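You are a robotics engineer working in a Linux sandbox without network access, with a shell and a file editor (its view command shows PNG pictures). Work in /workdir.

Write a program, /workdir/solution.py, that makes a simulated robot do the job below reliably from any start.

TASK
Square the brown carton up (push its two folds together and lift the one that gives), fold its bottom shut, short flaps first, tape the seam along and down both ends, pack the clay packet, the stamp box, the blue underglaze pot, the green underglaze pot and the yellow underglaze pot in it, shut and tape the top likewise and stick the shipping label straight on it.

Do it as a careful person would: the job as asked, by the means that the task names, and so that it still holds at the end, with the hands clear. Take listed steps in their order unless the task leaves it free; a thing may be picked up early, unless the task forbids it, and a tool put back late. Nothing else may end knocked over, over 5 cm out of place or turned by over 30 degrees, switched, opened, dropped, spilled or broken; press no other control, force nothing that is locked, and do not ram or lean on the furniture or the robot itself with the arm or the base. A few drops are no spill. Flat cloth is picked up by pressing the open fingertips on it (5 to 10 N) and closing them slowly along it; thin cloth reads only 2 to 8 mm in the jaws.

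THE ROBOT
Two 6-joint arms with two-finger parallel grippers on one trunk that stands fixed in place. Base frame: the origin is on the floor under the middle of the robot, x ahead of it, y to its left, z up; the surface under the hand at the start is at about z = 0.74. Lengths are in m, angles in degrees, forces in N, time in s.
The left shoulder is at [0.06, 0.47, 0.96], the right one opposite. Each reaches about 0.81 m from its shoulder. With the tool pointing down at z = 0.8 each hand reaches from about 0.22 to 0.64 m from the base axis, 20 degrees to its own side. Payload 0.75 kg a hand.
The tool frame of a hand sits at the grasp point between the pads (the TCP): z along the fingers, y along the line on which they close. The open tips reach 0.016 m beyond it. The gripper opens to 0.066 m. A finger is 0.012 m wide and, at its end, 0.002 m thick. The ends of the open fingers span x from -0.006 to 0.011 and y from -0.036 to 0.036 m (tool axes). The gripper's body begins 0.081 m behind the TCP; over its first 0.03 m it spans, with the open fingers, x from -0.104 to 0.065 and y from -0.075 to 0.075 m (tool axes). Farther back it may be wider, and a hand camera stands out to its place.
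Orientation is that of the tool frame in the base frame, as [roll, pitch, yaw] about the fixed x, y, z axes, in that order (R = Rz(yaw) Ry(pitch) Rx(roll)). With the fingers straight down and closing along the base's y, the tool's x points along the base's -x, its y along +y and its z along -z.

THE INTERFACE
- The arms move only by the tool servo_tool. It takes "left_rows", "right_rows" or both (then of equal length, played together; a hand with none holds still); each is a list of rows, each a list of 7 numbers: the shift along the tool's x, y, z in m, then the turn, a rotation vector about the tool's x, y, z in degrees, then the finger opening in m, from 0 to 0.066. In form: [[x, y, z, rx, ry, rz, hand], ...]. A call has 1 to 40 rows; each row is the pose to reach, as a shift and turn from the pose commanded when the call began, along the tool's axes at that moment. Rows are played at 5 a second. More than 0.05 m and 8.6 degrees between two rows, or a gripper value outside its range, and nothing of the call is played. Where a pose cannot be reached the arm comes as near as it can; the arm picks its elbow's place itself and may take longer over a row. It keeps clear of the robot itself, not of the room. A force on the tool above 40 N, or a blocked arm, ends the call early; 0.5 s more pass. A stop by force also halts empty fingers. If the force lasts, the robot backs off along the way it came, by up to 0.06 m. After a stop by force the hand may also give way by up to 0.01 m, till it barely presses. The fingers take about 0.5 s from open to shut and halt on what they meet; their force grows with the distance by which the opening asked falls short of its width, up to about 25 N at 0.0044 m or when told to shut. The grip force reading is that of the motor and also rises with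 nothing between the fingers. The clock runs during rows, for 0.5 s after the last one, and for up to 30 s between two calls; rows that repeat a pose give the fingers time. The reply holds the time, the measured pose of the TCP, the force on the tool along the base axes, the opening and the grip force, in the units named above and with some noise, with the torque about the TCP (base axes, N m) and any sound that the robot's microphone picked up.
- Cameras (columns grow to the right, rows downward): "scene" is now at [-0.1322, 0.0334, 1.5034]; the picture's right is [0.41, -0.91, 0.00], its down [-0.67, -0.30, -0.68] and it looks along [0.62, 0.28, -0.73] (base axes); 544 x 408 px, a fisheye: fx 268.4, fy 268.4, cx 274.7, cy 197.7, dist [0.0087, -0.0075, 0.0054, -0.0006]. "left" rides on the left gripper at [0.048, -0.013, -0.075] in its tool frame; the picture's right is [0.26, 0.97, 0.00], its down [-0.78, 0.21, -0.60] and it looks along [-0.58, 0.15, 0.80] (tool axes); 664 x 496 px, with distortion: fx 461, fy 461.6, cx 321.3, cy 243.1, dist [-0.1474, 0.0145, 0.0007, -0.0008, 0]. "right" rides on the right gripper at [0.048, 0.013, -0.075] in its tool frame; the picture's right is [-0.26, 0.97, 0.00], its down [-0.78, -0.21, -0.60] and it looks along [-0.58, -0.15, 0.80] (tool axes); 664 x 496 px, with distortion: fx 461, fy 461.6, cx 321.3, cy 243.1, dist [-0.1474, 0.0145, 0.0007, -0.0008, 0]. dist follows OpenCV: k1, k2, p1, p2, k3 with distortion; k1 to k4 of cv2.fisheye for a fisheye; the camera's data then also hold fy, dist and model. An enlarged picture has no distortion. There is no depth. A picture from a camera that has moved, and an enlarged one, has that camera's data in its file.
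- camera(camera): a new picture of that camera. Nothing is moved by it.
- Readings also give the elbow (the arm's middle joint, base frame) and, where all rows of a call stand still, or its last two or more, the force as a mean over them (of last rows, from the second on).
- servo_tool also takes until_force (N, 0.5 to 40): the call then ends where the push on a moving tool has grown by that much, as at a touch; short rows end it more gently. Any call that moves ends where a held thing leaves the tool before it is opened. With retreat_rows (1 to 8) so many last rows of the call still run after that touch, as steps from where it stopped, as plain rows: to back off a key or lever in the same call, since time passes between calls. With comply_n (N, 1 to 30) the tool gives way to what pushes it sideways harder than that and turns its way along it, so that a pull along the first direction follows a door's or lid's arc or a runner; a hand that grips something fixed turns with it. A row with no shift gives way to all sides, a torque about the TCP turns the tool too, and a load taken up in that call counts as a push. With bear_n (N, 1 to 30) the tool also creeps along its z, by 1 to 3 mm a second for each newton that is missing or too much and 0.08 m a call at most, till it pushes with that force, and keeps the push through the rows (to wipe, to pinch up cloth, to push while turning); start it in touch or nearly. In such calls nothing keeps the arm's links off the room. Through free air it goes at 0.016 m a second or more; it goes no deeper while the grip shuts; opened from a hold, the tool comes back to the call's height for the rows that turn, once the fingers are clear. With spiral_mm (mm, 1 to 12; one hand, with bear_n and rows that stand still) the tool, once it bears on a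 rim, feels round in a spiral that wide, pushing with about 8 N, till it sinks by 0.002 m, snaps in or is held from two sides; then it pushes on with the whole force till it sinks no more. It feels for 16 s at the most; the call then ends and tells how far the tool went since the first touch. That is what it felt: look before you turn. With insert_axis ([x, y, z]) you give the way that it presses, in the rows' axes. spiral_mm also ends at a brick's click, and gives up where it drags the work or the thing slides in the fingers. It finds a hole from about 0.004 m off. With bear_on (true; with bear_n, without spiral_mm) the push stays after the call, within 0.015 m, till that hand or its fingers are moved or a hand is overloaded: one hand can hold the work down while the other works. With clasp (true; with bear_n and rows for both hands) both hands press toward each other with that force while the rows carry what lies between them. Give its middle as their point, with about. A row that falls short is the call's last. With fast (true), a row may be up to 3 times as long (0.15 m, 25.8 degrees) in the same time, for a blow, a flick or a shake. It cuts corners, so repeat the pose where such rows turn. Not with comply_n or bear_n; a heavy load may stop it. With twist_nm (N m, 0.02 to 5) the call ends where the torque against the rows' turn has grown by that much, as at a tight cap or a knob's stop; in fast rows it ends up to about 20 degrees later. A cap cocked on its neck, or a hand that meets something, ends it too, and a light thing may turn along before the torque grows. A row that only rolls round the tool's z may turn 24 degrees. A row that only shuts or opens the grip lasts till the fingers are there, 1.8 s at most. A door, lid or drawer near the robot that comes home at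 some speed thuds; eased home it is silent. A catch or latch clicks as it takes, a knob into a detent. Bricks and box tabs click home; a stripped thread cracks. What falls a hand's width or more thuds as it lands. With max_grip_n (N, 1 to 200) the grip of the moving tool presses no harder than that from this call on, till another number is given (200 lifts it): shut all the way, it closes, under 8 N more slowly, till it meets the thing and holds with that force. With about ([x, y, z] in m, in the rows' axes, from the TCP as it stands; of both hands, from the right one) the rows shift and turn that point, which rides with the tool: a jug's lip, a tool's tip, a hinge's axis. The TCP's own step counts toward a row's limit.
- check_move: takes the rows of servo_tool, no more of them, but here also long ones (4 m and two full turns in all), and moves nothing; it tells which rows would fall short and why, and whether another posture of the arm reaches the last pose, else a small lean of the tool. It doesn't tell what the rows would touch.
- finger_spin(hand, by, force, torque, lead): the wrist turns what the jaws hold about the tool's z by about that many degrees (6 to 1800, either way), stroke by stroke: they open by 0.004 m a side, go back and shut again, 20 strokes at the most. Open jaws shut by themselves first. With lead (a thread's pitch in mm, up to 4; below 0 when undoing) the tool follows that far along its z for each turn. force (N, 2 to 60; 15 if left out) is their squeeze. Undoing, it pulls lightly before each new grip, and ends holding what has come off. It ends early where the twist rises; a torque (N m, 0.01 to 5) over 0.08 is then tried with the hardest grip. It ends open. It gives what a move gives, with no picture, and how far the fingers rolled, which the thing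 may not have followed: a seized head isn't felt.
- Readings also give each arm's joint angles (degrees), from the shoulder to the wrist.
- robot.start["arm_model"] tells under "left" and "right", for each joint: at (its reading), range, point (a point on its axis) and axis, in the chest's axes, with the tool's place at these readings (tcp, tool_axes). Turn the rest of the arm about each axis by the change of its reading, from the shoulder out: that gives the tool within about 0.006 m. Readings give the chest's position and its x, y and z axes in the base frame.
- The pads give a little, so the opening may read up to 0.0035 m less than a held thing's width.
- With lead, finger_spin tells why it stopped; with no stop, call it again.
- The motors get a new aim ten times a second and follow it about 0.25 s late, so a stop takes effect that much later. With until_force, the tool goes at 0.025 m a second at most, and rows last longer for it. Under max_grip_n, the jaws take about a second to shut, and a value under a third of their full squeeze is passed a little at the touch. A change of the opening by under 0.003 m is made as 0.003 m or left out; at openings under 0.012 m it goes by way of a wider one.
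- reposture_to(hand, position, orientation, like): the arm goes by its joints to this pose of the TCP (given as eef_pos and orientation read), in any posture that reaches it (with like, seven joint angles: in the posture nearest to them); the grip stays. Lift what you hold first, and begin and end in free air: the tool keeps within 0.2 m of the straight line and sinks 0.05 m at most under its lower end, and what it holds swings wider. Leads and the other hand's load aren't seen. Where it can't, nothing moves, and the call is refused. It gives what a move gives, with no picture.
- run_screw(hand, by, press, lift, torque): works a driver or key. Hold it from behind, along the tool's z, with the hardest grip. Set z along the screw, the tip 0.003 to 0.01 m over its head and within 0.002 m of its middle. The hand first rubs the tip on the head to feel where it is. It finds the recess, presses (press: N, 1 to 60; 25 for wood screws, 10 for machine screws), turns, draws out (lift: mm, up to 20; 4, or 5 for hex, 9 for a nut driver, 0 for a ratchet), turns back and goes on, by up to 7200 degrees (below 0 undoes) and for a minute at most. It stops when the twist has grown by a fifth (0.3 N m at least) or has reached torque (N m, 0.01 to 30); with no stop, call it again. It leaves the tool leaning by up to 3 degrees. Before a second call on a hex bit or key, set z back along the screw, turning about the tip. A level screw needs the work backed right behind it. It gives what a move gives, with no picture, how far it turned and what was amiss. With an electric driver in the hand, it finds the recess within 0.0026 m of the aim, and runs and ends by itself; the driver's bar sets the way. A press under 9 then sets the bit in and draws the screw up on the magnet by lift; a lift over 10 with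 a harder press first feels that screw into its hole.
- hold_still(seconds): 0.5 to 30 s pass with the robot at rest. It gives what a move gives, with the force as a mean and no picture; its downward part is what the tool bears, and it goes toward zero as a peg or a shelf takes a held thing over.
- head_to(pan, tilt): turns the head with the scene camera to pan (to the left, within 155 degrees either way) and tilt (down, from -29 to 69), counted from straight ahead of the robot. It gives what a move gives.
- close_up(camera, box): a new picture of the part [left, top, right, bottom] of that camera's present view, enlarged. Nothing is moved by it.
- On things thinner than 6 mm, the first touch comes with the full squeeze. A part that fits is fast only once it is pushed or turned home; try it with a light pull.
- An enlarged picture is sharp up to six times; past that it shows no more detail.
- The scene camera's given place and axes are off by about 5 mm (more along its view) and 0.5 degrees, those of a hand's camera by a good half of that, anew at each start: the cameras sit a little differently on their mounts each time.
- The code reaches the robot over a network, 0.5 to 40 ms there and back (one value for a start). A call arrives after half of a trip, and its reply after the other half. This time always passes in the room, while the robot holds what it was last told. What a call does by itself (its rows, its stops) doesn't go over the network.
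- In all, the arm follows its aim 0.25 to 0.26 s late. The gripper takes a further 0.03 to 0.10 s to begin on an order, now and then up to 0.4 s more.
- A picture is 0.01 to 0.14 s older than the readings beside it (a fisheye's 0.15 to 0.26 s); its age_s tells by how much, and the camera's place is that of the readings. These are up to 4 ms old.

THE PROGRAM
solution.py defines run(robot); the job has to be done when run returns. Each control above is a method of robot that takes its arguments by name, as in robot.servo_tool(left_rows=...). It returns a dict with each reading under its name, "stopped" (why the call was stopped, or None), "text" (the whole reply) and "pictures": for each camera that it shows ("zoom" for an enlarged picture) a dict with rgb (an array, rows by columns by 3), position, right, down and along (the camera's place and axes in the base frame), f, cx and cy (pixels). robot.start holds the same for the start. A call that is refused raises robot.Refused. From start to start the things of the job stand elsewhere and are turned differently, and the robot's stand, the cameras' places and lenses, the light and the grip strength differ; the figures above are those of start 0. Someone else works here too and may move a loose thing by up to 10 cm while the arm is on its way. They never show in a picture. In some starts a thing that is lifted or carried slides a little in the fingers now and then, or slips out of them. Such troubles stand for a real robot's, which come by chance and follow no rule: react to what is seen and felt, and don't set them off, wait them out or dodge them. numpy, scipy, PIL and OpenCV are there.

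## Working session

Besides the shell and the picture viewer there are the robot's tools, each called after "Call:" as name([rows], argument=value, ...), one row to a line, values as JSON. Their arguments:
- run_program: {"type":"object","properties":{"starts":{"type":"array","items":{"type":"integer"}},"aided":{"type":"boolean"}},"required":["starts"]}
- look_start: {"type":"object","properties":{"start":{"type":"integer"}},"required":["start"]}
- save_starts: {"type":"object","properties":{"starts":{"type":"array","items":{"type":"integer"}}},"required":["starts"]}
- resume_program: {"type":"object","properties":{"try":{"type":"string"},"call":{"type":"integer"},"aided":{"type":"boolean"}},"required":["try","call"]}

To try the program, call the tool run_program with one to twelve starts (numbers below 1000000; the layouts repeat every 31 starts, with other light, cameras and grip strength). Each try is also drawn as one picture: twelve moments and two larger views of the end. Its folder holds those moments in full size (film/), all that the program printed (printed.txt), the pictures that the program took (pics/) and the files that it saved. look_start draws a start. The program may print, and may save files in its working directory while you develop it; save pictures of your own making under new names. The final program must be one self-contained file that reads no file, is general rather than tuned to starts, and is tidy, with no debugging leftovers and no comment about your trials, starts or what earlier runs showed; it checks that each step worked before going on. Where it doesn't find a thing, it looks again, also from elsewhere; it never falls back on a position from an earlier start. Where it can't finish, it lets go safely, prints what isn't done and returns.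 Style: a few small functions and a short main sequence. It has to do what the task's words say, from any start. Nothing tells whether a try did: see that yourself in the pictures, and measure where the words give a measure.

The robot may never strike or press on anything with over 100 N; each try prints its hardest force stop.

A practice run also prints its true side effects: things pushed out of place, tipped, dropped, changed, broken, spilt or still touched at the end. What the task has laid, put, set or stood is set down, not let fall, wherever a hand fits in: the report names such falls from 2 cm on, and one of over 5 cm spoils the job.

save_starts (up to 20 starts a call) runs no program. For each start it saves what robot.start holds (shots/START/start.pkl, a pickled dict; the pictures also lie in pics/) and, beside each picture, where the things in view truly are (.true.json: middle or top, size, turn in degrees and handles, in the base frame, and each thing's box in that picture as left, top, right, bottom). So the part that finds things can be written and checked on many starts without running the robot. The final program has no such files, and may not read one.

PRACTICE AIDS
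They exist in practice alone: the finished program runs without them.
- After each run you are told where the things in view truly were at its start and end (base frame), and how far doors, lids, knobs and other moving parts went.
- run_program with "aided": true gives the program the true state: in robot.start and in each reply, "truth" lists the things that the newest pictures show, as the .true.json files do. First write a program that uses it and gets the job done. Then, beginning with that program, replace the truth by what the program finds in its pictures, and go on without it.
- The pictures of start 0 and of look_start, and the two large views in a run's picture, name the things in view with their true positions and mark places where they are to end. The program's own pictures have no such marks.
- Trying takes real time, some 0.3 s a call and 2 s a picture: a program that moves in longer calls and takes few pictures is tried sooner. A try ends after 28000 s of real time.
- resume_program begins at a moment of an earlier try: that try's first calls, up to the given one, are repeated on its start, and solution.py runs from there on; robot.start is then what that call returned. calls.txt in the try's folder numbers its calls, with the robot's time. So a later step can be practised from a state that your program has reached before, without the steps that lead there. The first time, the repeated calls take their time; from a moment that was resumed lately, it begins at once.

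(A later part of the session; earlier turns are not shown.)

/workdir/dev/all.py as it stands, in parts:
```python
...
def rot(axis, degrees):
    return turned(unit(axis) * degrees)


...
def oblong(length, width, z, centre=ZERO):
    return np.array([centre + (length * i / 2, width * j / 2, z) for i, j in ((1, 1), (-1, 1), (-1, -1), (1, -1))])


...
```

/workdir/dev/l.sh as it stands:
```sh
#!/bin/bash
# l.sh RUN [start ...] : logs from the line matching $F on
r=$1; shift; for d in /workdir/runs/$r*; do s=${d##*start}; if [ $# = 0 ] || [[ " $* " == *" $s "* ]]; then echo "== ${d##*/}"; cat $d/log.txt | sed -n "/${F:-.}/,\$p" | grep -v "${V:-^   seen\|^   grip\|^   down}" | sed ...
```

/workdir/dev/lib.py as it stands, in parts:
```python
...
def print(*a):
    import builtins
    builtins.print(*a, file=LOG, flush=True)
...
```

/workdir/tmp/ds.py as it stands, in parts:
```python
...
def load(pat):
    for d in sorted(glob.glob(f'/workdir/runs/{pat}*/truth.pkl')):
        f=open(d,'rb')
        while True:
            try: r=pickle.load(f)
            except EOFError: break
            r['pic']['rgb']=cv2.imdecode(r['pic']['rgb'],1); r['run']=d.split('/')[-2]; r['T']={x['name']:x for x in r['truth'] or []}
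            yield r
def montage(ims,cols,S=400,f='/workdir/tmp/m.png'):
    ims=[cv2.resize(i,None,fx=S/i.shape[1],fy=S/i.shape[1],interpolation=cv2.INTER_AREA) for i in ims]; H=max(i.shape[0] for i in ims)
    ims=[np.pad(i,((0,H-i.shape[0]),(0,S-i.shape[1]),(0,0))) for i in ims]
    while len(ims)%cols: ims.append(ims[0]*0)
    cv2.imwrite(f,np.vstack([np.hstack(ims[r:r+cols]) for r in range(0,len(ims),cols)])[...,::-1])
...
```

Call:
run_program(starts=[7,21,12,5], aided=true)

```text
start 7: the program ran to its end; ended at 284 s after 132 calls; force stops 1, the hardest at 43 N; side effects: none; picture: runs/077_start7/film.png
truly, at the start (base frame, m): brown carton middle [0.389, -0.075, 0.742], turned -76.0 degrees; clay packet middle [0.453, 0.282, 0.759], turned 64.0 degrees; brown carton inside top [0.341, -0.086, 0.818], turned -76.0 degrees; stamp box middle [0.468, 0.152, 0.756], turned 127.0 degrees; blue underglaze pot middle [0.366, 0.25, 0.763], turned 90.0 degrees; green underglaze pot middle [0.338, 0.158, 0.763], turned 139.0 degrees; yellow underglaze pot middle [0.325, 0.318, 0.763], turned -26.0 degrees; shipping label middle [0.59, 0.271, 0.815], turned -68.0 degrees; brown carton left bottom flap middle [0.294, -0.061, 0.748], turned to 0.0 degrees (shut 90.0, open 0.0); brown carton left wall middle [0.381, -0.04, 0.748], turned to 2.0 degrees (shut 90.0, open 0.0); brown carton front bottom flap middle [0.298, -0.097, 0.742], turned to 0.0 degrees (shut 90.0, open 0.0); brown carton left top flap middle [0.468, -0.019, 0.748], turned to 0.0 degrees (shut 90.0, open 0.0); brown carton back wall middle [0.424, -0.22, 0.751], turned to 178.0 degrees (shut 90.0, open 0.0); brown carton back bottom flap middle [0.333, -0.242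, 0.751], turned to 0.0 degrees (shut 90.0, open 0.0); brown carton front top flap middle [0.48, -0.053, 0.742], turned to 0.0 degrees (shut 90.0, open 0.0); brown carton back top flap middle [0.515, -0.198, 0.751], turned to 0.0 degrees (shut 90.0, open 0.0)
truly, at the end (base frame, m): brown carton middle [0.354, -0.173, 0.871], turned -52.0 degrees; clay packet middle [0.272, 0.45, 0.759], turned 88.0 degrees; brown carton inside top [0.415, -0.126, 0.921], turned -52.0 degrees; stamp box middle [0.374, 0.449, 0.756], turned 88.0 degrees; blue underglaze pot middle [0.332, 0.539, 0.763], turned 90.0 degrees; green underglaze pot middle [0.393, 0.539, 0.763], turned 138.0 degrees; yellow underglaze pot middle [0.273, 0.54, 0.763], turned -27.0 degrees; shipping label middle [0.59, 0.271, 0.815], turned -68.0 degrees; brown carton front bottom flap middle [0.346, -0.179, 0.964], turned to -15.7 degrees (shut 90.0, open 0.0); brown carton right bottom flap middle [0.479, -0.209, 0.961], turned to 8.8 degrees (shut 90.0, open 0.0); middle mould piece middle [0.5, 0.578, 0.779], turned -85.0 degrees; brown carton right wall middle [0.483, -0.213, 0.871], turned to 90.8 degrees (shut 90.0, open 0.0); middle mould piece middle [0.435, 0.663, 0.779], turned -98.0 degrees; red tape gun middle [0.489, -0.423, 0.769], turned 1.0 degrees; brown carton front top flap middle [0.355, -0.172, 0.778], turned to 1.3 degrees (shut 90.0, open 0.0); brown carton right top flap middle [0.483, -0.213, 0.782], turned to -0.0 degrees (shut 90.0, open 0.0)
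truly, parts that move: brown carton left bottom flap turns from 90 (shut) to 0 (open) degrees: 0 at the start, -3.7 to 78.3 on the way, 50 at the end; brown carton left wall turns from 90 (shut) to 0 (open) degrees: 2 at the start, 2 to 135 on the way, 90.4 at the end; brown carton front bottom flap turns from 90 (shut) to 0 (open) degrees: 0 at the start, -35.6 to 0.1 on the way, -15.7 at the end; brown carton left top flap turns from 90 (shut) to 0 (open) degrees: 0 at the start, 0 to 0 on the way, -0 at the end; brown carton back wall turns from 90 (shut) to 0 (open) degrees: 178 at the start, 45 to 178 on the way, 89.6 at the end; brown carton back bottom flap turns from 90 (shut) to 0 (open) degrees: 0 at the start, -21.3 to 22.5 on the way, -6.9 at the end; brown carton front top flap turns from 90 (shut) to 0 (open) degrees: 0 at the start, -0.2 to 1.3 on the way, 1.3 at the end; brown carton back top flap turns from 90 (shut) to 0 (open) degrees: 0 at the start, 0 to 1.7 on the way, 1.4 at the end

start 21: the program ran to its end; ended at 111 s after 68 calls; force stops 0; side effects: none; picture: runs/077_start21/film.png
truly, at the start (base frame, m): brown carton middle [0.469, -0.26, 0.742], turned -88.0 degrees; clay packet middle [0.362, 0.066, 0.759], turned 47.0 degrees; brown carton inside top [0.419, -0.262, 0.818], turned -88.0 degrees; stamp box middle [0.623, -0.131, 0.756], turned 47.0 degrees; blue underglaze pot middle [0.469, -0.029, 0.763], turned -80.0 degrees; green underglaze pot middle [0.464, 0.092, 0.763], turned -90.0 degrees; yellow underglaze pot middle [0.319, -0.051, 0.763], turned 22.0 degrees; shipping label middle [0.553, 0.03, 0.815], turned -86.0 degrees; brown carton back wall middle [0.474, -0.41, 0.751], turned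 to 178.0 degrees (shut 90.0, open 0.0); brown carton back bottom flap middle [0.381, -0.414, 0.751], turned to 0.0 degrees (shut 90.0, open 0.0); brown carton back top flap middle [0.568, -0.407, 0.751], turned to 0.0 degrees (shut 90.0, open 0.0); brown carton left wall middle [0.467, -0.225, 0.748], turned to 2.0 degrees (shut 90.0, open 0.0); brown carton front bottom flap middle [0.375, -0.264, 0.742], turned to 0.0 degrees (shut 90.0, open 0.0); brown carton left bottom flap middle [0.377, -0.229, 0.748], turned to 0.0 degrees (shut 90.0, open 0.0); brown carton front top flap middle [0.562, -0.257, 0.742], turned to 0.0 degrees (shut 90.0, open 0.0); brown carton left top flap middle [0.557, -0.222, 0.748], turned to 0.0 degrees (shut 90.0, open 0.0)
truly, at the end (base frame, m): brown carton middle [0.469, -0.26, 0.742], turned -88.0 degrees; clay packet middle [0.274, 0.543, 0.759], turned 95.0 degrees; brown carton inside top [0.419, -0.262, 0.818], turned -88.0 degrees; stamp box middle [0.623, -0.131, 0.756], turned 47.0 degrees; blue underglaze pot middle [0.499, 0.022, 0.763], turned -85.0 degrees; green underglaze pot middle [0.353, 0.542, 0.763], turned -90.0 degrees; yellow underglaze pot middle [0.285, 0.451, 0.763], turned 23.0 degrees; shipping label middle [0.553, 0.03, 0.815], turned -86.0 degrees; red wedge middle [0.425, 0.586, 0.797], turned -90.0 degrees; middle mould piece middle [0.435, 0.464, 0.779], turned -98.0 degrees; brown carton back bottom flap middle [0.381, -0.414, 0.751], turned to 0.0 degrees (shut 90.0, open 0.0); middle mould piece middle [0.5, 0.379, 0.779], turned -85.0 degrees; slip funnel middle [0.425, 0.637, 0.769], turned -90.0 degrees; brown carton back wall middle [0.474, -0.41, 0.751], turned to 178.0 degrees (shut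 90.0, open 0.0); pressure block middle [0.545, 0.465, 0.775], turned -86.0 degrees; slip funnel middle [0.425, 0.683, 0.769], turned -90.0 degrees
truly, parts that move: brown carton back wall turns from 90 (shut) to 0 (open) degrees: 178 at the start, 178 to 178 on the way, 178 at the end; brown carton back bottom flap turns from 90 (shut) to 0 (open) degrees: 0 at the start, 0 to 0 on the way, 0 at the end; brown carton back top flap turns from 90 (shut) to 0 (open) degrees: 0 at the start, 0 to 0 on the way, 0 at the end; brown carton left wall turns from 90 (shut) to 0 (open) degrees: 2 at the start, 2 to 2 on the way, 2 at the end; brown carton front bottom flap turns from 90 (shut) to 0 (open) degrees: 0 at the start, 0 to 0 on the way, 0 at the end; brown carton left bottom flap turns from 90 (shut) to 0 (open) degrees: 0 at the start, 0 to 0 on the way, 0 at the end; brown carton front top flap turns from 90 (shut) to 0 (open) degrees: 0 at the start, 0 to 0 on the way, 0 at the end; brown carton left top flap turns from 90 (shut) to 0 (open) degrees: 0 at the start, 0 to 0 on the way, 0 at the end

start 12: the program ran to its end; ended at 294 s after 142 calls; force stops 0; side effects: carton back bottom is still touched; picture: runs/077_start12/film.png
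truly, at the start (base frame, m): brown carton middle [0.484, -0.243, 0.742], turned -64.0 degrees; clay packet middle [0.481, 0.167, 0.759], turned 13.0 degrees; brown carton inside top [0.439, -0.265, 0.818], turned -64.0 degrees; stamp box middle [0.433, 0.038, 0.756], turned 73.0 degrees; blue underglaze pot middle [0.4, 0.151, 0.763], turned 177.0 degrees; green underglaze pot middle [0.613, 0.151, 0.763], turned 28.0 degrees; yellow underglaze pot middle [0.489, -0.061, 0.763], turned -2.0 degrees; shipping label middle [0.582, 0.003, 0.815], turned -91.0 degrees; brown carton left bottom flap middle [0.388, -0.251, 0.748], turned to 0.0 degrees (shut 90.0, open 0.0); brown carton front bottom flap middle [0.4, -0.284, 0.742], turned to 0.0 degrees (shut 90.0, open 0.0); brown carton left wall middle [0.469, -0.211, 0.748], turned to 2.0 degrees (shut 90.0, open 0.0); brown carton back bottom flap middle [0.465, -0.419, 0.751], turned to 0.0 degrees (shut 90.0, open 0.0); brown carton back wall middle [0.549, -0.378, 0.751], turned to 178.0 degrees (shut 90.0, open 0.0); brown carton left top flap middle [0.55, -0.172, 0.748], turned to 0.0 degrees (shut 90.0, open 0.0); brown carton front top flap middle [0.568, -0.202, 0.742], turned to 0.0 degrees (shut 90.0, open 0.0); label feeder middle [0.608, 0.002, 0.777], turned -91.0 degrees
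truly, at the end (base frame, m): brown carton middle [0.31, -0.578, 0.871], turned -94.0 degrees; clay packet middle [0.362, 0.541, 0.759], turned 97.0 degrees; stamp box middle [0.458, 0.541, 0.756], turned 96.0 degrees; blue underglaze pot middle [0.272, 0.54, 0.763], turned 177.0 degrees; green underglaze pot middle [0.44, 0.364, 0.763], turned 31.0 degrees; yellow underglaze pot middle [0.276, 0.452, 0.763], turned 0.0 degrees; shipping label middle [0.582, 0.003, 0.815], turned -91.0 degrees; brown carton right wall middle [0.299, -0.554, 1.021], turned to 73.3 degrees (shut 90.0, open 0.0); brown carton back wall middle [0.294, -0.454, 0.961], turned to 106.7 degrees (shut 90.0, open 0.0); brown carton right top flap middle [0.388, -0.546, 1.027], turned to 0.0 degrees (shut 90.0, open 0.0); brown carton back top flap middle [0.387, -0.445, 0.967], turned to -1.2 degrees (shut 90.0, open 0.0); brown carton right bottom flap middle [0.21, -0.562, 1.016], turned to -0.0 degrees (shut 90.0, open 0.0); brown carton back bottom flap middle [0.2, -0.462, 0.955], turned to 0.0 degrees (shut 90.0, open 0.0); brown carton front top flap middle [0.403, -0.569, 0.877], turned to 1.3 degrees (shut 90.0, open 0.0); brown carton front bottom flap middle [0.217, -0.586, 0.866], turned to 0.3 degrees (shut 90.0, open 0.0); brown carton left top flap middle [0.394, -0.47, 0.817], turned to -0.2 degrees (shut 90.0, open 0.0)
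truly, parts that move: brown carton left bottom flap turns from 90 (shut) to 0 (open) degrees: 0 at the start, 0 to 1.2 on the way, 1.2 at the end; brown carton front bottom flap turns from 90 (shut) to 0 (open) degrees: 0 at the start, 0 to 0.3 on the way, 0.3 at the end; brown carton left wall turns from 90 (shut) to 0 (open) degrees: 2 at the start, 2 to 135.1 on the way, 73.2 at the end; brown carton back bottom flap turns from 90 (shut) to 0 (open) degrees: 0 at the start, 0 to 0 on the way, 0 at the end; brown carton back wall turns from 90 (shut) to 0 (open) degrees: 178 at the start, 45 to 178 on the way, 106.7 at the end; brown carton left top flap turns from 90 (shut) to 0 (open) degrees: 0 at the start, -1.4 to 0.4 on the way, -0.2 at the end; brown carton front top flap turns from 90 (shut) to 0 (open) degrees: 0 at the start, 0 to 2.4 on the way, 1.3 at the end; brown carton back top flap turns from 90 (shut) to 0 (open) degrees: 0 at the start, -1.7 to 0 on the way, -1.2 at the end

start 5: the program ran to its end; ended at 322 s after 145 calls; force stops 1, the hardest at 46 N; side effects: carton back bottom is still touched; carton front bottom is still touched; picture: runs/077_start5/film.png
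truly, at the start (base frame, m): clay packet middle [0.54, 0.319, 0.759], turned -61.0 degrees; brown carton inside top [0.339, -0.114, 0.818], turned -81.0 degrees; stamp box middle [0.465, 0.139, 0.756], turned -99.0 degrees; blue underglaze pot middle [0.369, 0.176, 0.763], turned -87.0 degrees; green underglaze pot middle [0.318, 0.311, 0.763], turned 55.0 degrees; yellow underglaze pot middle [0.404, 0.058, 0.763], turned -6.0 degrees; shipping label middle [0.574, 0.175, 0.815], turned -92.0 degrees; brown carton left bottom flap middle [0.294, -0.086, 0.748], turned to 0.0 degrees (shut 90.0, open 0.0); brown carton front bottom flap middle [0.295, -0.121, 0.742], turned to 0.0 degrees (shut 90.0, open 0.0); brown carton left wall middle [0.382, -0.071, 0.748], turned to 2.0 degrees (shut 90.0, open 0.0); brown carton back bottom flap middle [0.32, -0.269, 0.751], turned to 0.0 degrees (shut 90.0, open 0.0); brown carton back wall middle [0.412, -0.254, 0.751], turned to 178.0 degrees (shut 90.0, open 0.0); brown carton left top flap middle [0.471, -0.057, 0.748], turned to 0.0 degrees (shut 90.0, open 0.0); brown carton front top flap middle [0.481, -0.091, 0.742], turned to 0.0 degrees (shut 90.0, open 0.0); brown carton back top flap middle [0.505, -0.239, 0.751], turned to 0.0 degrees (shut 90.0, open 0.0); label feeder middle [0.6, 0.174, 0.777], turned -92.0 degrees
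truly, at the end (base frame, m): brown carton middle [0.455, -0.207, 0.871], turned -12.0 degrees; clay packet middle [0.411, 0.537, 0.759], turned -90.0 degrees; stamp box middle [0.274, 0.452, 0.756], turned -89.0 degrees; blue underglaze pot middle [0.339, 0.538, 0.763], turned -86.0 degrees; green underglaze pot middle [0.277, 0.536, 0.763], turned 54.0 degrees; yellow underglaze pot middle [0.356, 0.451, 0.763], turned -7.0 degrees; shipping label middle [0.574, 0.175, 0.815], turned -92.0 degrees; brown carton front bottom flap middle [0.455, -0.208, 0.965], turned to -2.2 degrees (shut 90.0, open 0.0); brown carton back bottom flap middle [0.501, -0.066, 0.965], turned to 8.6 degrees (shut 90.0, open 0.0); brown carton back wall middle [0.502, -0.06, 0.871], turned to 96.5 degrees (shut 90.0, open 0.0); brown carton right bottom flap middle [0.59, -0.157, 0.961], turned to -2.8 degrees (shut 90.0, open 0.0); brown carton left bottom flap middle [0.393, -0.118, 0.952], turned to 40.2 degrees (shut 90.0, open 0.0); brown carton right wall middle [0.588, -0.156, 0.871], turned to 83.5 degrees (shut 90.0, open 0.0); brown carton left wall middle [0.369, -0.111, 0.871], turned to 83.5 degrees (shut 90.0, open 0.0); brown carton front top flap middle [0.455, -0.206, 0.778], turned to 0.3 degrees (shut 90.0, open 0.0); brown carton back top flap middle [0.502, -0.062, 0.778], turned to 3.0 degrees (shut 90.0, open 0.0)
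truly, parts that move: brown carton left bottom flap turns from 90 (shut) to 0 (open) degrees: 0 at the start, -0.9 to 100.5 on the way, 40.2 at the end; brown carton front bottom flap turns from 90 (shut) to 0 (open) degrees: 0 at the start, -39.6 to 0.1 on the way, -2.2 at the end; brown carton left wall turns from 90 (shut) to 0 (open) degrees: 2 at the start, 2 to 135 on the way, 83.5 at the end; brown carton back bottom flap turns from 90 (shut) to 0 (open) degrees: 0 at the start, -21.4 to 21.7 on the way, 8.6 at the end; brown carton back wall turns from 90 (shut) to 0 (open) degrees: 178 at the start, 45 to 178 on the way, 96.5 at the end; brown carton left top flap turns from 90 (shut) to 0 (open) degrees: 0 at the start, 0 to 0 on the way, -0 at the end; brown carton front top flap turns from 90 (shut) to 0 (open) degrees: 0 at the start, 0 to 0.8 on the way, 0.3 at the end; brown carton back top flap turns from 90 (shut) to 0 (open) degrees: 0 at the start, -0.1 to 3.3 on the way, 3 at the end
```

```bash
cd /workdir; F='## open' W=150 N=45 dev/l.sh 077
```

```text
== 077_start12
## open 83
86 flat 128,-182,0 -64
93 flat 13,-11,0 -41
100 flat 9,-5,0 -81
107 flat 9,1,0 -89
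118 tube 405,-18,740 -77,38 err 0,2 -1,2
   T bw=148 lt=-1 lw=32 ('402,-20,742', -76.0, 0) ('354,-32,818', -76.0, None)
130 tube 397,-16,740 -74,30 err 0,3 0,3
   T bt=-1 bw=86 lt=-1 lw=94 ('398,-12,742', -73.0, 0) ('350,-27,819', -73.0, None)
142 tube 209,-42,740 -90,180 err -101,536 4,107
## stand 142
FAILURE a pose is out of reach [('main', 1611), ('stand_up', 911), ('swing', 269)]
== 077_start21
== 077_start5
## open 68
71 flat 45,-47,0 -80
78 flat 7,-6,0 -87
89 tube 358,-48,740 -88,42 err -7,-1 0,5
   T bw=80 lw=100 ('364,-58,742', -89.0, 0) ('314,-59,819', -89.0, None)
101 tube 363,-61,740 -89,92 err 0,1 0,0
## stand 101
   T bb=-14 bw=93 lw=87 rw=87 ('208,-55,814', -91.0, 32) ('206,-54,905', -91.0, None)
## bring 108
   score 0.178 5,0,1,-1
110 box 384,-49,927 89 skew -1 err 1,1 0,0 5,0,1,-1 
   score 0.128 4,-2,1,0
117 box 392,-80,927 134 skew 2 err 0,2 1,-1 4,-2,1,0 
## spread 117
   T bb=-21 bt=1 bw=74 fb=-40 lb=-1 lw=106 rb=-1 rw=106 ('336,-137,871', -59.0, 90) ('401,-98,921', -59.0, None)
   score 0.127 -10,-1,-15,-1
124 box 404,-78,927 117 skew 6 err -1,2 0,-1 -10,-1,-15,-1 fb=-18
## shut 124
   ! 127 shut>fold_short_flaps stopped in row 14 (right hand): the force on the tool passed its limit at 46 N 
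127 L p396,-18,973 e0,0,0 r0,0,0 f4,-6,5 w14 | R p458,-141,978 e0,0,0 r0,0,0 f0,-4,1 w27 |
   T bb=-7 bw=90 fb=-18 lb=65 lw=90 rb=20 rw=90 ('342,-103,871', -62.0, 90) ('410,-67,921', -62.0, None)
   ! 130 shut>fold_short_flaps stopped in row 5 (right hand): the held thing left the tool
130 L p380,-9,932 e0,0,0 r0,0,0 f2,-4,3 w14 | R p444,-136,936 e0,0,0 r0,0,0 f-1,-1,0 w13 |
   score 0.066 -11,90,-17,76
133 box 445,-151,927 118 skew -2 err 0,3 0,-1 -11,90,-17,76 fb=-18
   T bb=9 bw=96 fb=-2 lb=40 lw=84 rb=-3 rw=84 ('455,-206,871', -12.0, 90) ('470,-131,921', -12.0, None)
   score -0.033 92,108,86,94
   score -0.034 96,111,85,102
   score -0.038 92,105,86,95
   score -0.036 94,108,66,93
   score -0.053 90,95,77,93
   score -0.052 97,114,72,101
FAILURE the carton is not to be seen [('main', 1611), ('shut', 1110), ('see_box', 1600), ('see_box', 733), ('find', 316)]
== 077_start7
## open 67
70 flat 35,-74,0 -76
77 flat 8,-13,0 -89
88 tube 379,8,740 -89,35 err -3,2 -1,2
   T bw=82 lw=98 ('378,0,742', -88.0, 0) ('329,-2,819', -88.0, None)
100 tube 378,-8,740 -87,92 err -1,1 1,0
## stand 100
   T bb=-11 bw=95 lw=85 rw=85 ('210,-4,811', -90.0, 33) ('211,-4,902', -90.0, None)
## bring 107
   score 0.187 5,0,1,-1
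109 box 385,2,927 92 skew -2 err 1,1 0,0 5,0,1,-1 
   score 0.148 4,-1,2,0
116 box 388,-91,927 136 skew 2 err 0,2 1,0 4,-1,2,0 
## spread 116
   T bb=-21 bw=78 fb=-36 lb=-1 lw=102 rw=102 ('330,-156,871', -52.0, 90) ('390,-109,921', -52.0, None)
   score 0.118 -9,-1,-13,-1
123 box 393,-86,927 123 skew 8 err 0,2 -1,-1 -9,-1,-13,-1 fb=-16
## shut 123
   ! 126 shut>fold_short_flaps stopped in row 14 (right hand): the force on the tool passed its limit at 43 N 
126 L p377,-21,956 e0,0,0 r0,0,0 f2,-6,3 w14 | R p459,-152,985 e0,0,0 r0,0,0 f2,-2,6 w19 |
   T bb=-7 bw=89 fb=-16 lb=78 lw=91 rb=11 rw=91 ('336,-123,871', -55.0, 90) ('399,-79,921', -55.0, None)
   ! 129 shut>fold_short_flaps stopped in row 10 (right hand): the held thing left the tool
129 L p357,-16,976 e0,0,0 r0,0,0 f-1,-2,2 w14 | R p440,-149,983 e0,0,0 r0,0,0 f0,0,1 w13 |
   score 0.084 -8,86,-15,68
132 box 415,-123,927 127 skew -1 err 1,2 -1,-1 -8,86,-15,68 fb=-16 rb=9
FAILURE a pose is out of reach [('main', 1611), ('shut', 1109), ('fold_long_flaps', 1065), ('swing', 269)]
```

```bash
cd /workdir; V=xxx N=30 dev/l.sh 077 21 | tail -22; tail -20 runs/077_start21/calls.txt | cut -c1-150; cat runs/077_start21/printed.txt | tail -5; cat dev/e8.py | head -30
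```

```text
== 077_start21
## clear 8
   seen clay packet (0, 0, 0) ('-1,3,0', -4, (0.64))
   grip clay packet 0.0517
   down L p275,542,770 e0,2,1 r0,0,1 f-1,2,8 w52 |
   seen green pot (-90, 0, 0) ('1,2,0', 0, (0.71))
   grip green pot 0.0393
   down L p355,540,777 e0,0,1 r0,0,0 f1,2,1 w39 |
   seen yellow pot (-90, -5, 0) ('3,2,0', 0, (0.79))
   seen yellow pot (-90, -5, 0) ('3,3,0', 0, (0.81))
   grip yellow pot 0.0395
   down L p286,451,776 e1,1,0 r0,0,0 f1,0,2 w40 |
   seen blue pot (75, -25, 0) None
FAILURE the blue pot is not to be seen [('main', 1611), ('clear_the_table', 1457), ('shift', 1439), ('pick', 1396), ('see_good', 755), ('find', 316)]
49 84.0 s servo_tool
50 88.4 s servo_tool
51 89.9 s servo_tool
52 91.3 s servo_tool
53 92.4 s servo_tool
54 93.9 s servo_tool
55 98.8 s servo_tool
56 99.7 s servo_tool
57 99.8 s camera
58 101.1 s servo_tool
59 102.2 s servo_tool
60 103.5 s servo_tool
61 108.1 s servo_tool
62 108.2 s close_up
63 109.4 s head_to
64 109.4 s camera
65 109.5 s close_up
66 110.9 s head_to
67 110.9 s camera
68 111.0 s close_up

def see(b):
    b.picture('scene'); T=b.truth().get('brown carton inside'); box=box_at(level(T['top'],.927),T['yaw']+180) if T else box_at(vec(.4,-.07,.927),135); b.mem['box']=tuple(box); b.st(box); return box
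def main(b):
    b.look(-12,48); b.quiet=True
    spread_long_flaps(b,see(b),55); fold_short_flaps(b,see(b)); box=see(b); fold_long_flaps(b,box); hold_long_flaps(b,box); b.angles(); b.zoom(box.top,.2)
```

View /workdir/runs/077_start21/film.png

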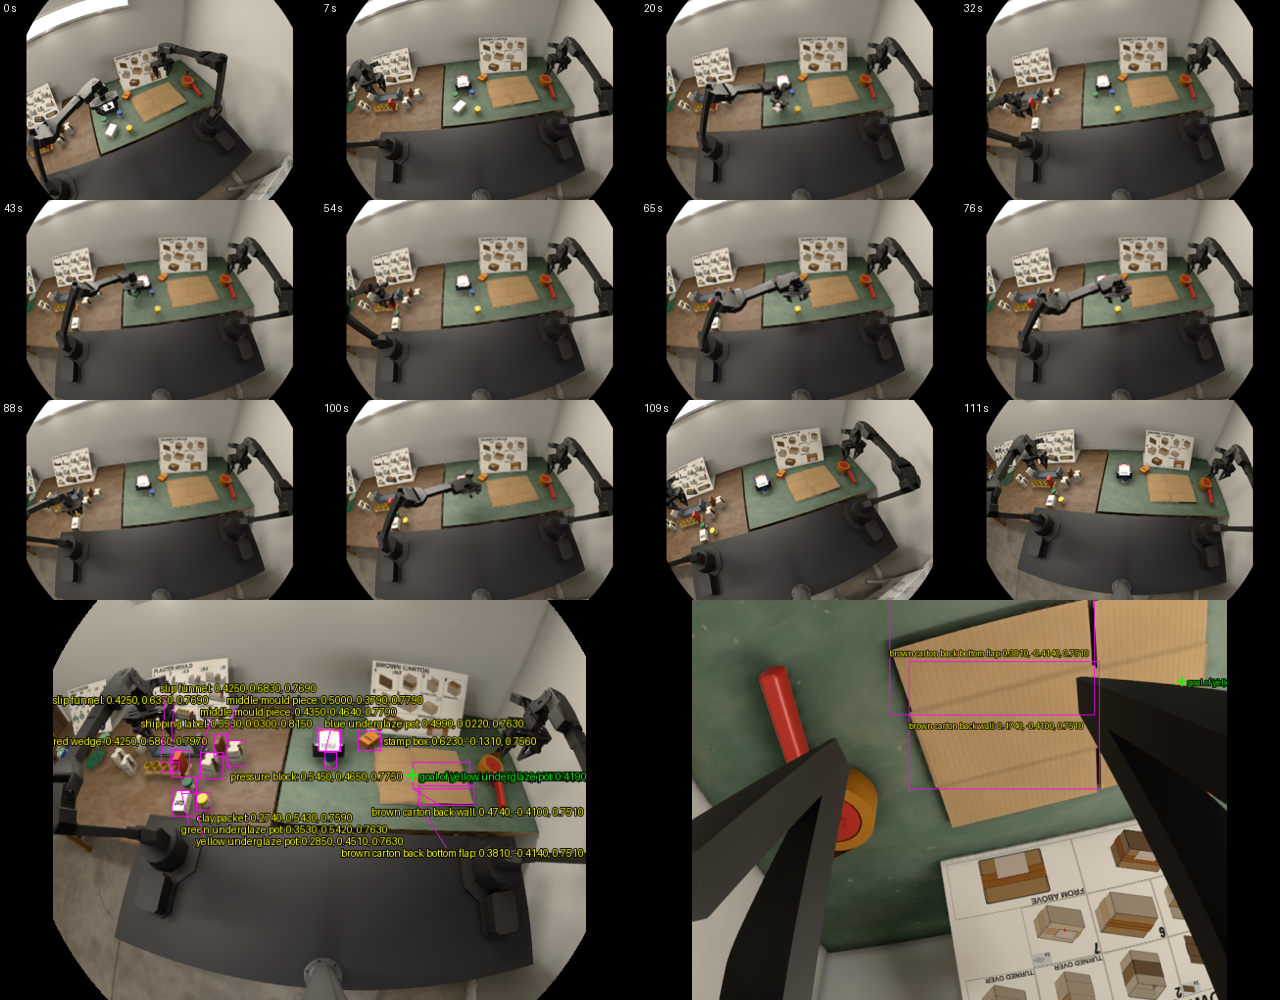

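```bash
cd /workdir; python3 - <<'E'
import sys; sys.path.insert(0,'tmp')
from ds import *
R=[r for r in load('077_start12') if r['n']>100]; print([(r['n'],r['tag'] and r['tag'][0]) for r in R])
ims=[r['pic']['rgb'] for r in R][:4]
import glob
fs=sorted(glob.glob('runs/077_start12/film/*')); print(fs)
ims+=[cv2.imread(f)[60:300,150:480,::-1] for f in fs[8:12]]
ims+=[r['pic']['rgb'] for r in load('077_start7') if r['n']>120][:4]
montage(ims,4,450)
E
sed -n '100,145p' runs/077_start12/calls.txt | awk '{printf "%s:%s ",$1,$2}'; cat runs/077_start12/printed.txt | tail -3
```

```text
[(107, None), (118, 'tube'), (130, 'tube'), (142, 'tube')]
['runs/077_start12/film/00_0s.png', 'runs/077_start12/film/01_13s.png', 'runs/077_start12/film/02_30s.png', 'runs/077_start12/film/03_54s.png', 'runs/077_start12/film/04_72s.png', 'runs/077_start12/film/05_88s.png', 'runs/077_start12/film/06_108s.png', 'runs/077_start12/film/07_131s.png', 'runs/077_start12/film/08_161s.png', 'runs/077_start12/film/09_207s.png', 'runs/077_start12/film/10_251s.png', 'runs/077_start12/film/11_294s.png']
100:173.4 101:178.8 102:180.2 103:182.9 104:185.1 105:186.7 106:190.8 107:190.8 108:196.0 109:197.6 110:198.9 111:200.2 112:201.6 113:207.2 114:209.7 115:212.7 116:214.0 117:217.9 118:217.9 119:223.9 120:225.7 121:228.5 122:233.1 123:234.4 124:238.1 125:239.4 126:244.9 127:249.7 128:251.2 129:254.1 130:254.1 131:263.4 132:265.2 133:268.0 134:273.0 135:274.4 136:278.0 137:279.3 138:284.8 139:289.6 140:290.9 141:293.8 142:293.8 
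```

View /workdir/tmp/m.png

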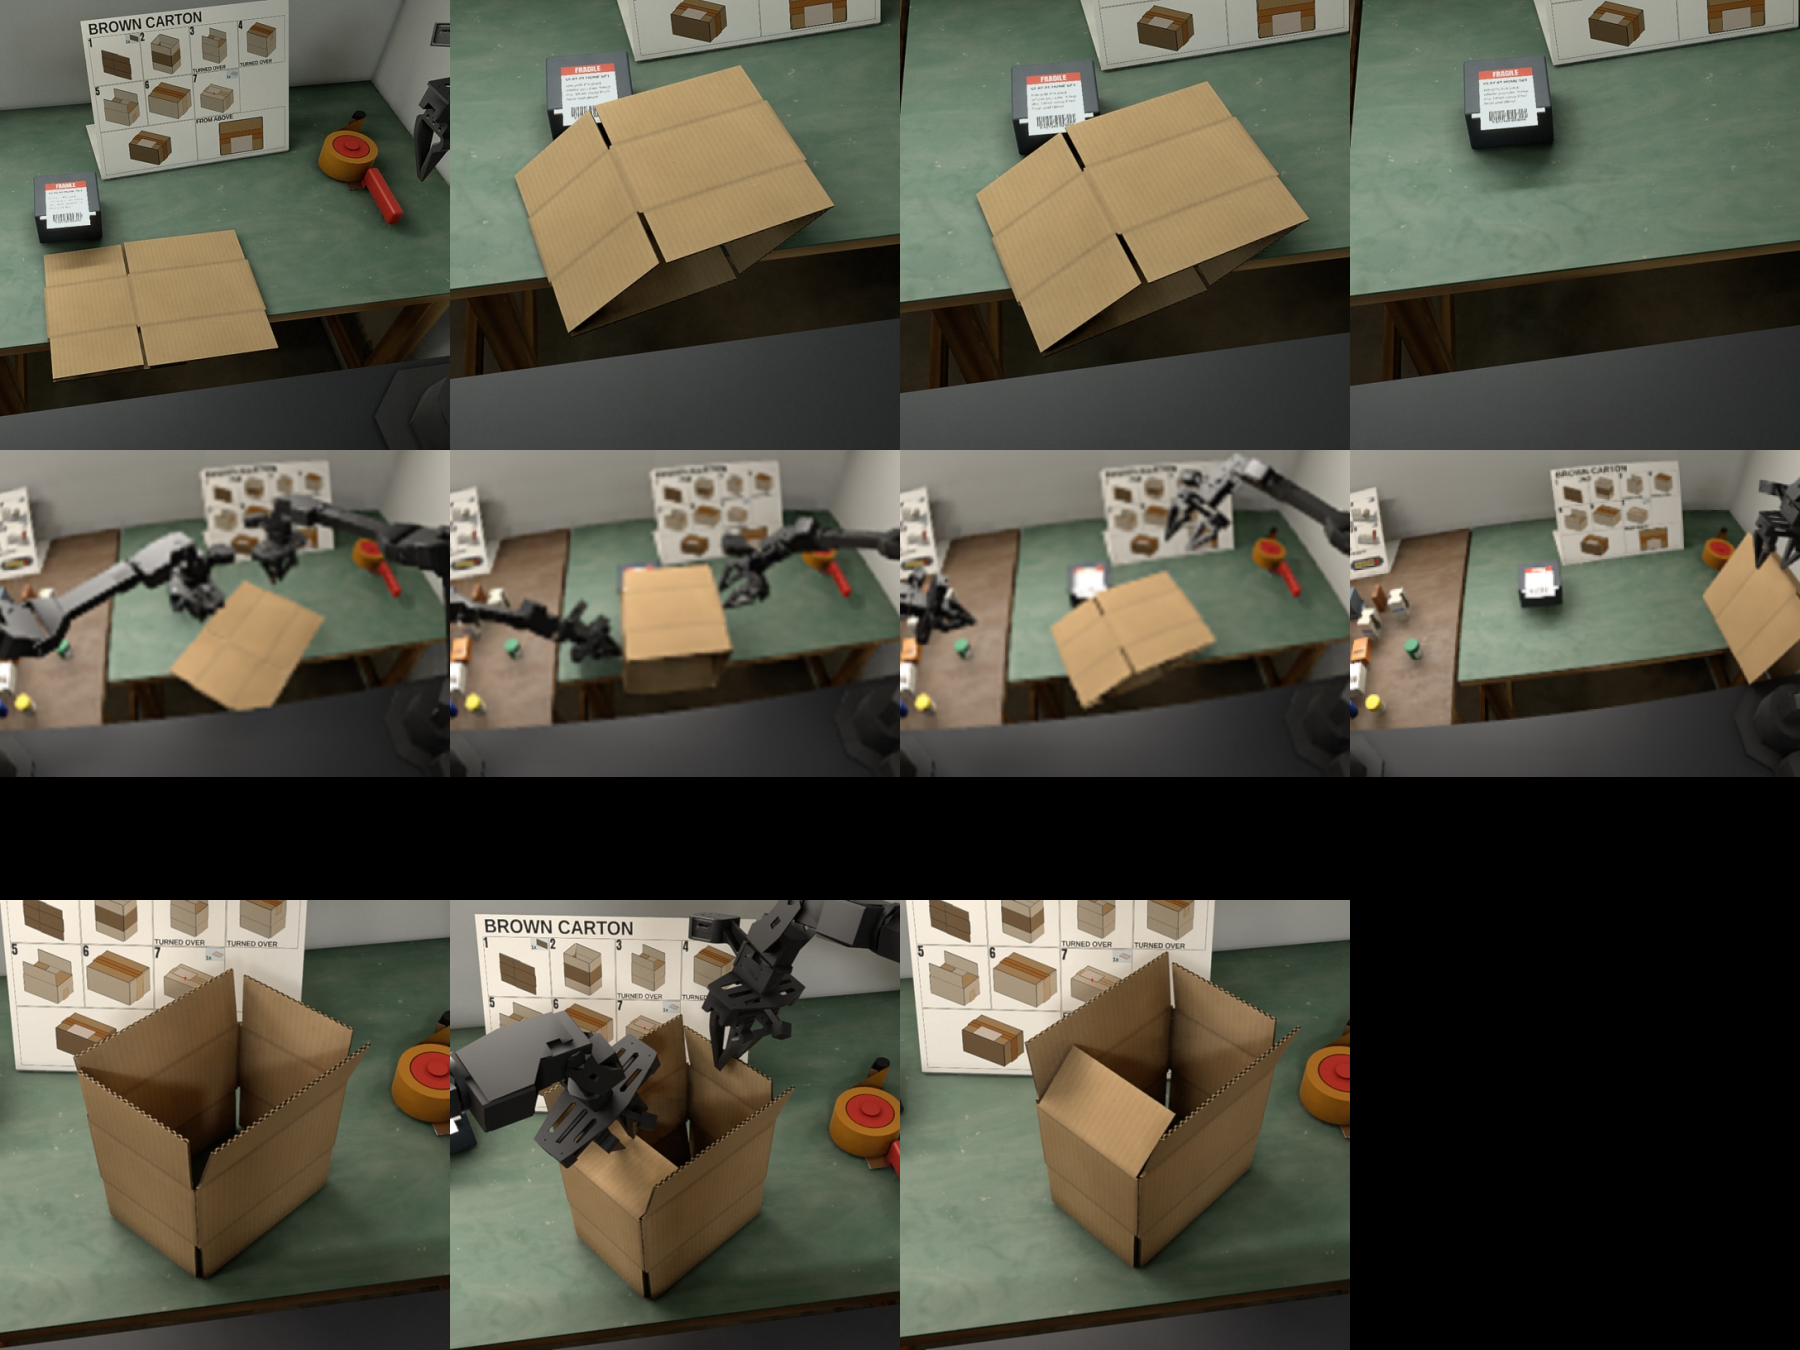

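```bash
cd /workdir; python3 - <<'E'
import sys; sys.path.insert(0,'tmp')
from ds import *
ims=[np.clip((r['pic']['rgb']/255)**.7*255,0,255).astype(np.uint8) for p in('077_start7','077_start5') for r in load(p) if 126<r['n']<131 and not r['tag']]
montage(ims,2,800)
import all as S
Ls=pickle.load(open('tmp/layouts.pkl','rb'))
for n in range(31):
    l=Ls[n]; p,y=l['label'][:2]; c=S.oblong(.114,.076,0)@S.rot(S.Z,y).T+p
    print(n,round(l['table'][0],2),round(c[:,0].min(),3),round(c[:,1].min(),2),'|',end=' ')
E
grep -n "^12[4-9]" runs/077_start7/log.txt
```

```text
0 0.34 0.624 0.15 | 1 0.24 0.493 0.11 | 2 0.29 0.557 0.16 | 3 0.24 0.571 0.06 | 4 0.29 0.578 0.1 | 5 0.24 0.516 0.14 | 6 0.24 0.528 0.06 | 7 0.24 0.523 0.21 | 8 0.24 0.528 0.05 | 9 0.24 0.562 0.05 | 10 0.22 0.478 0.07 | 11 0.24 0.479 0.14 | 12 0.34 0.524 -0.04 | 13 0.29 0.615 0.13 | 14 0.24 0.534 0.1 | 15 0.29 0.551 0.07 | 16 0.24 0.528 0.0 | 17 0.24 0.534 0.09 | 18 0.29 0.576 0.05 | 19 0.24 0.556 0.06 | 20 0.22 0.487 0.06 | 21 0.24 0.493 -0.01 | 22 0.24 0.55 0.13 | 23 0.24 0.558 0.02 | 24 0.24 0.522 0.11 | 25 0.29 0.598 0.07 | 26 0.24 0.523 0.17 | 27 0.29 0.578 0.1 | 28 0.24 0.548 0.03 | 29 0.29 0.591 0.2 | 30 0.29 0.578 0.15 | 36:126 L p377,-21,956 e0,0,0 r0,0,0 f2,-6,3 w14 q60,34,63,-8,62,102 | R p459,-152,985 e0,0,0 r0,0,0 f2,-2,6 w19 q31,22,77,20,69,-12 |
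39:129 L p357,-16,976 e0,0,0 r0,0,0 f-1,-2,2 w14 q61,33,59,-8,72,102 | R p440,-149,983 e0,0,0 r0,0,0 f0,0,1 w13 q34,24,74,17,76,-10 |
```

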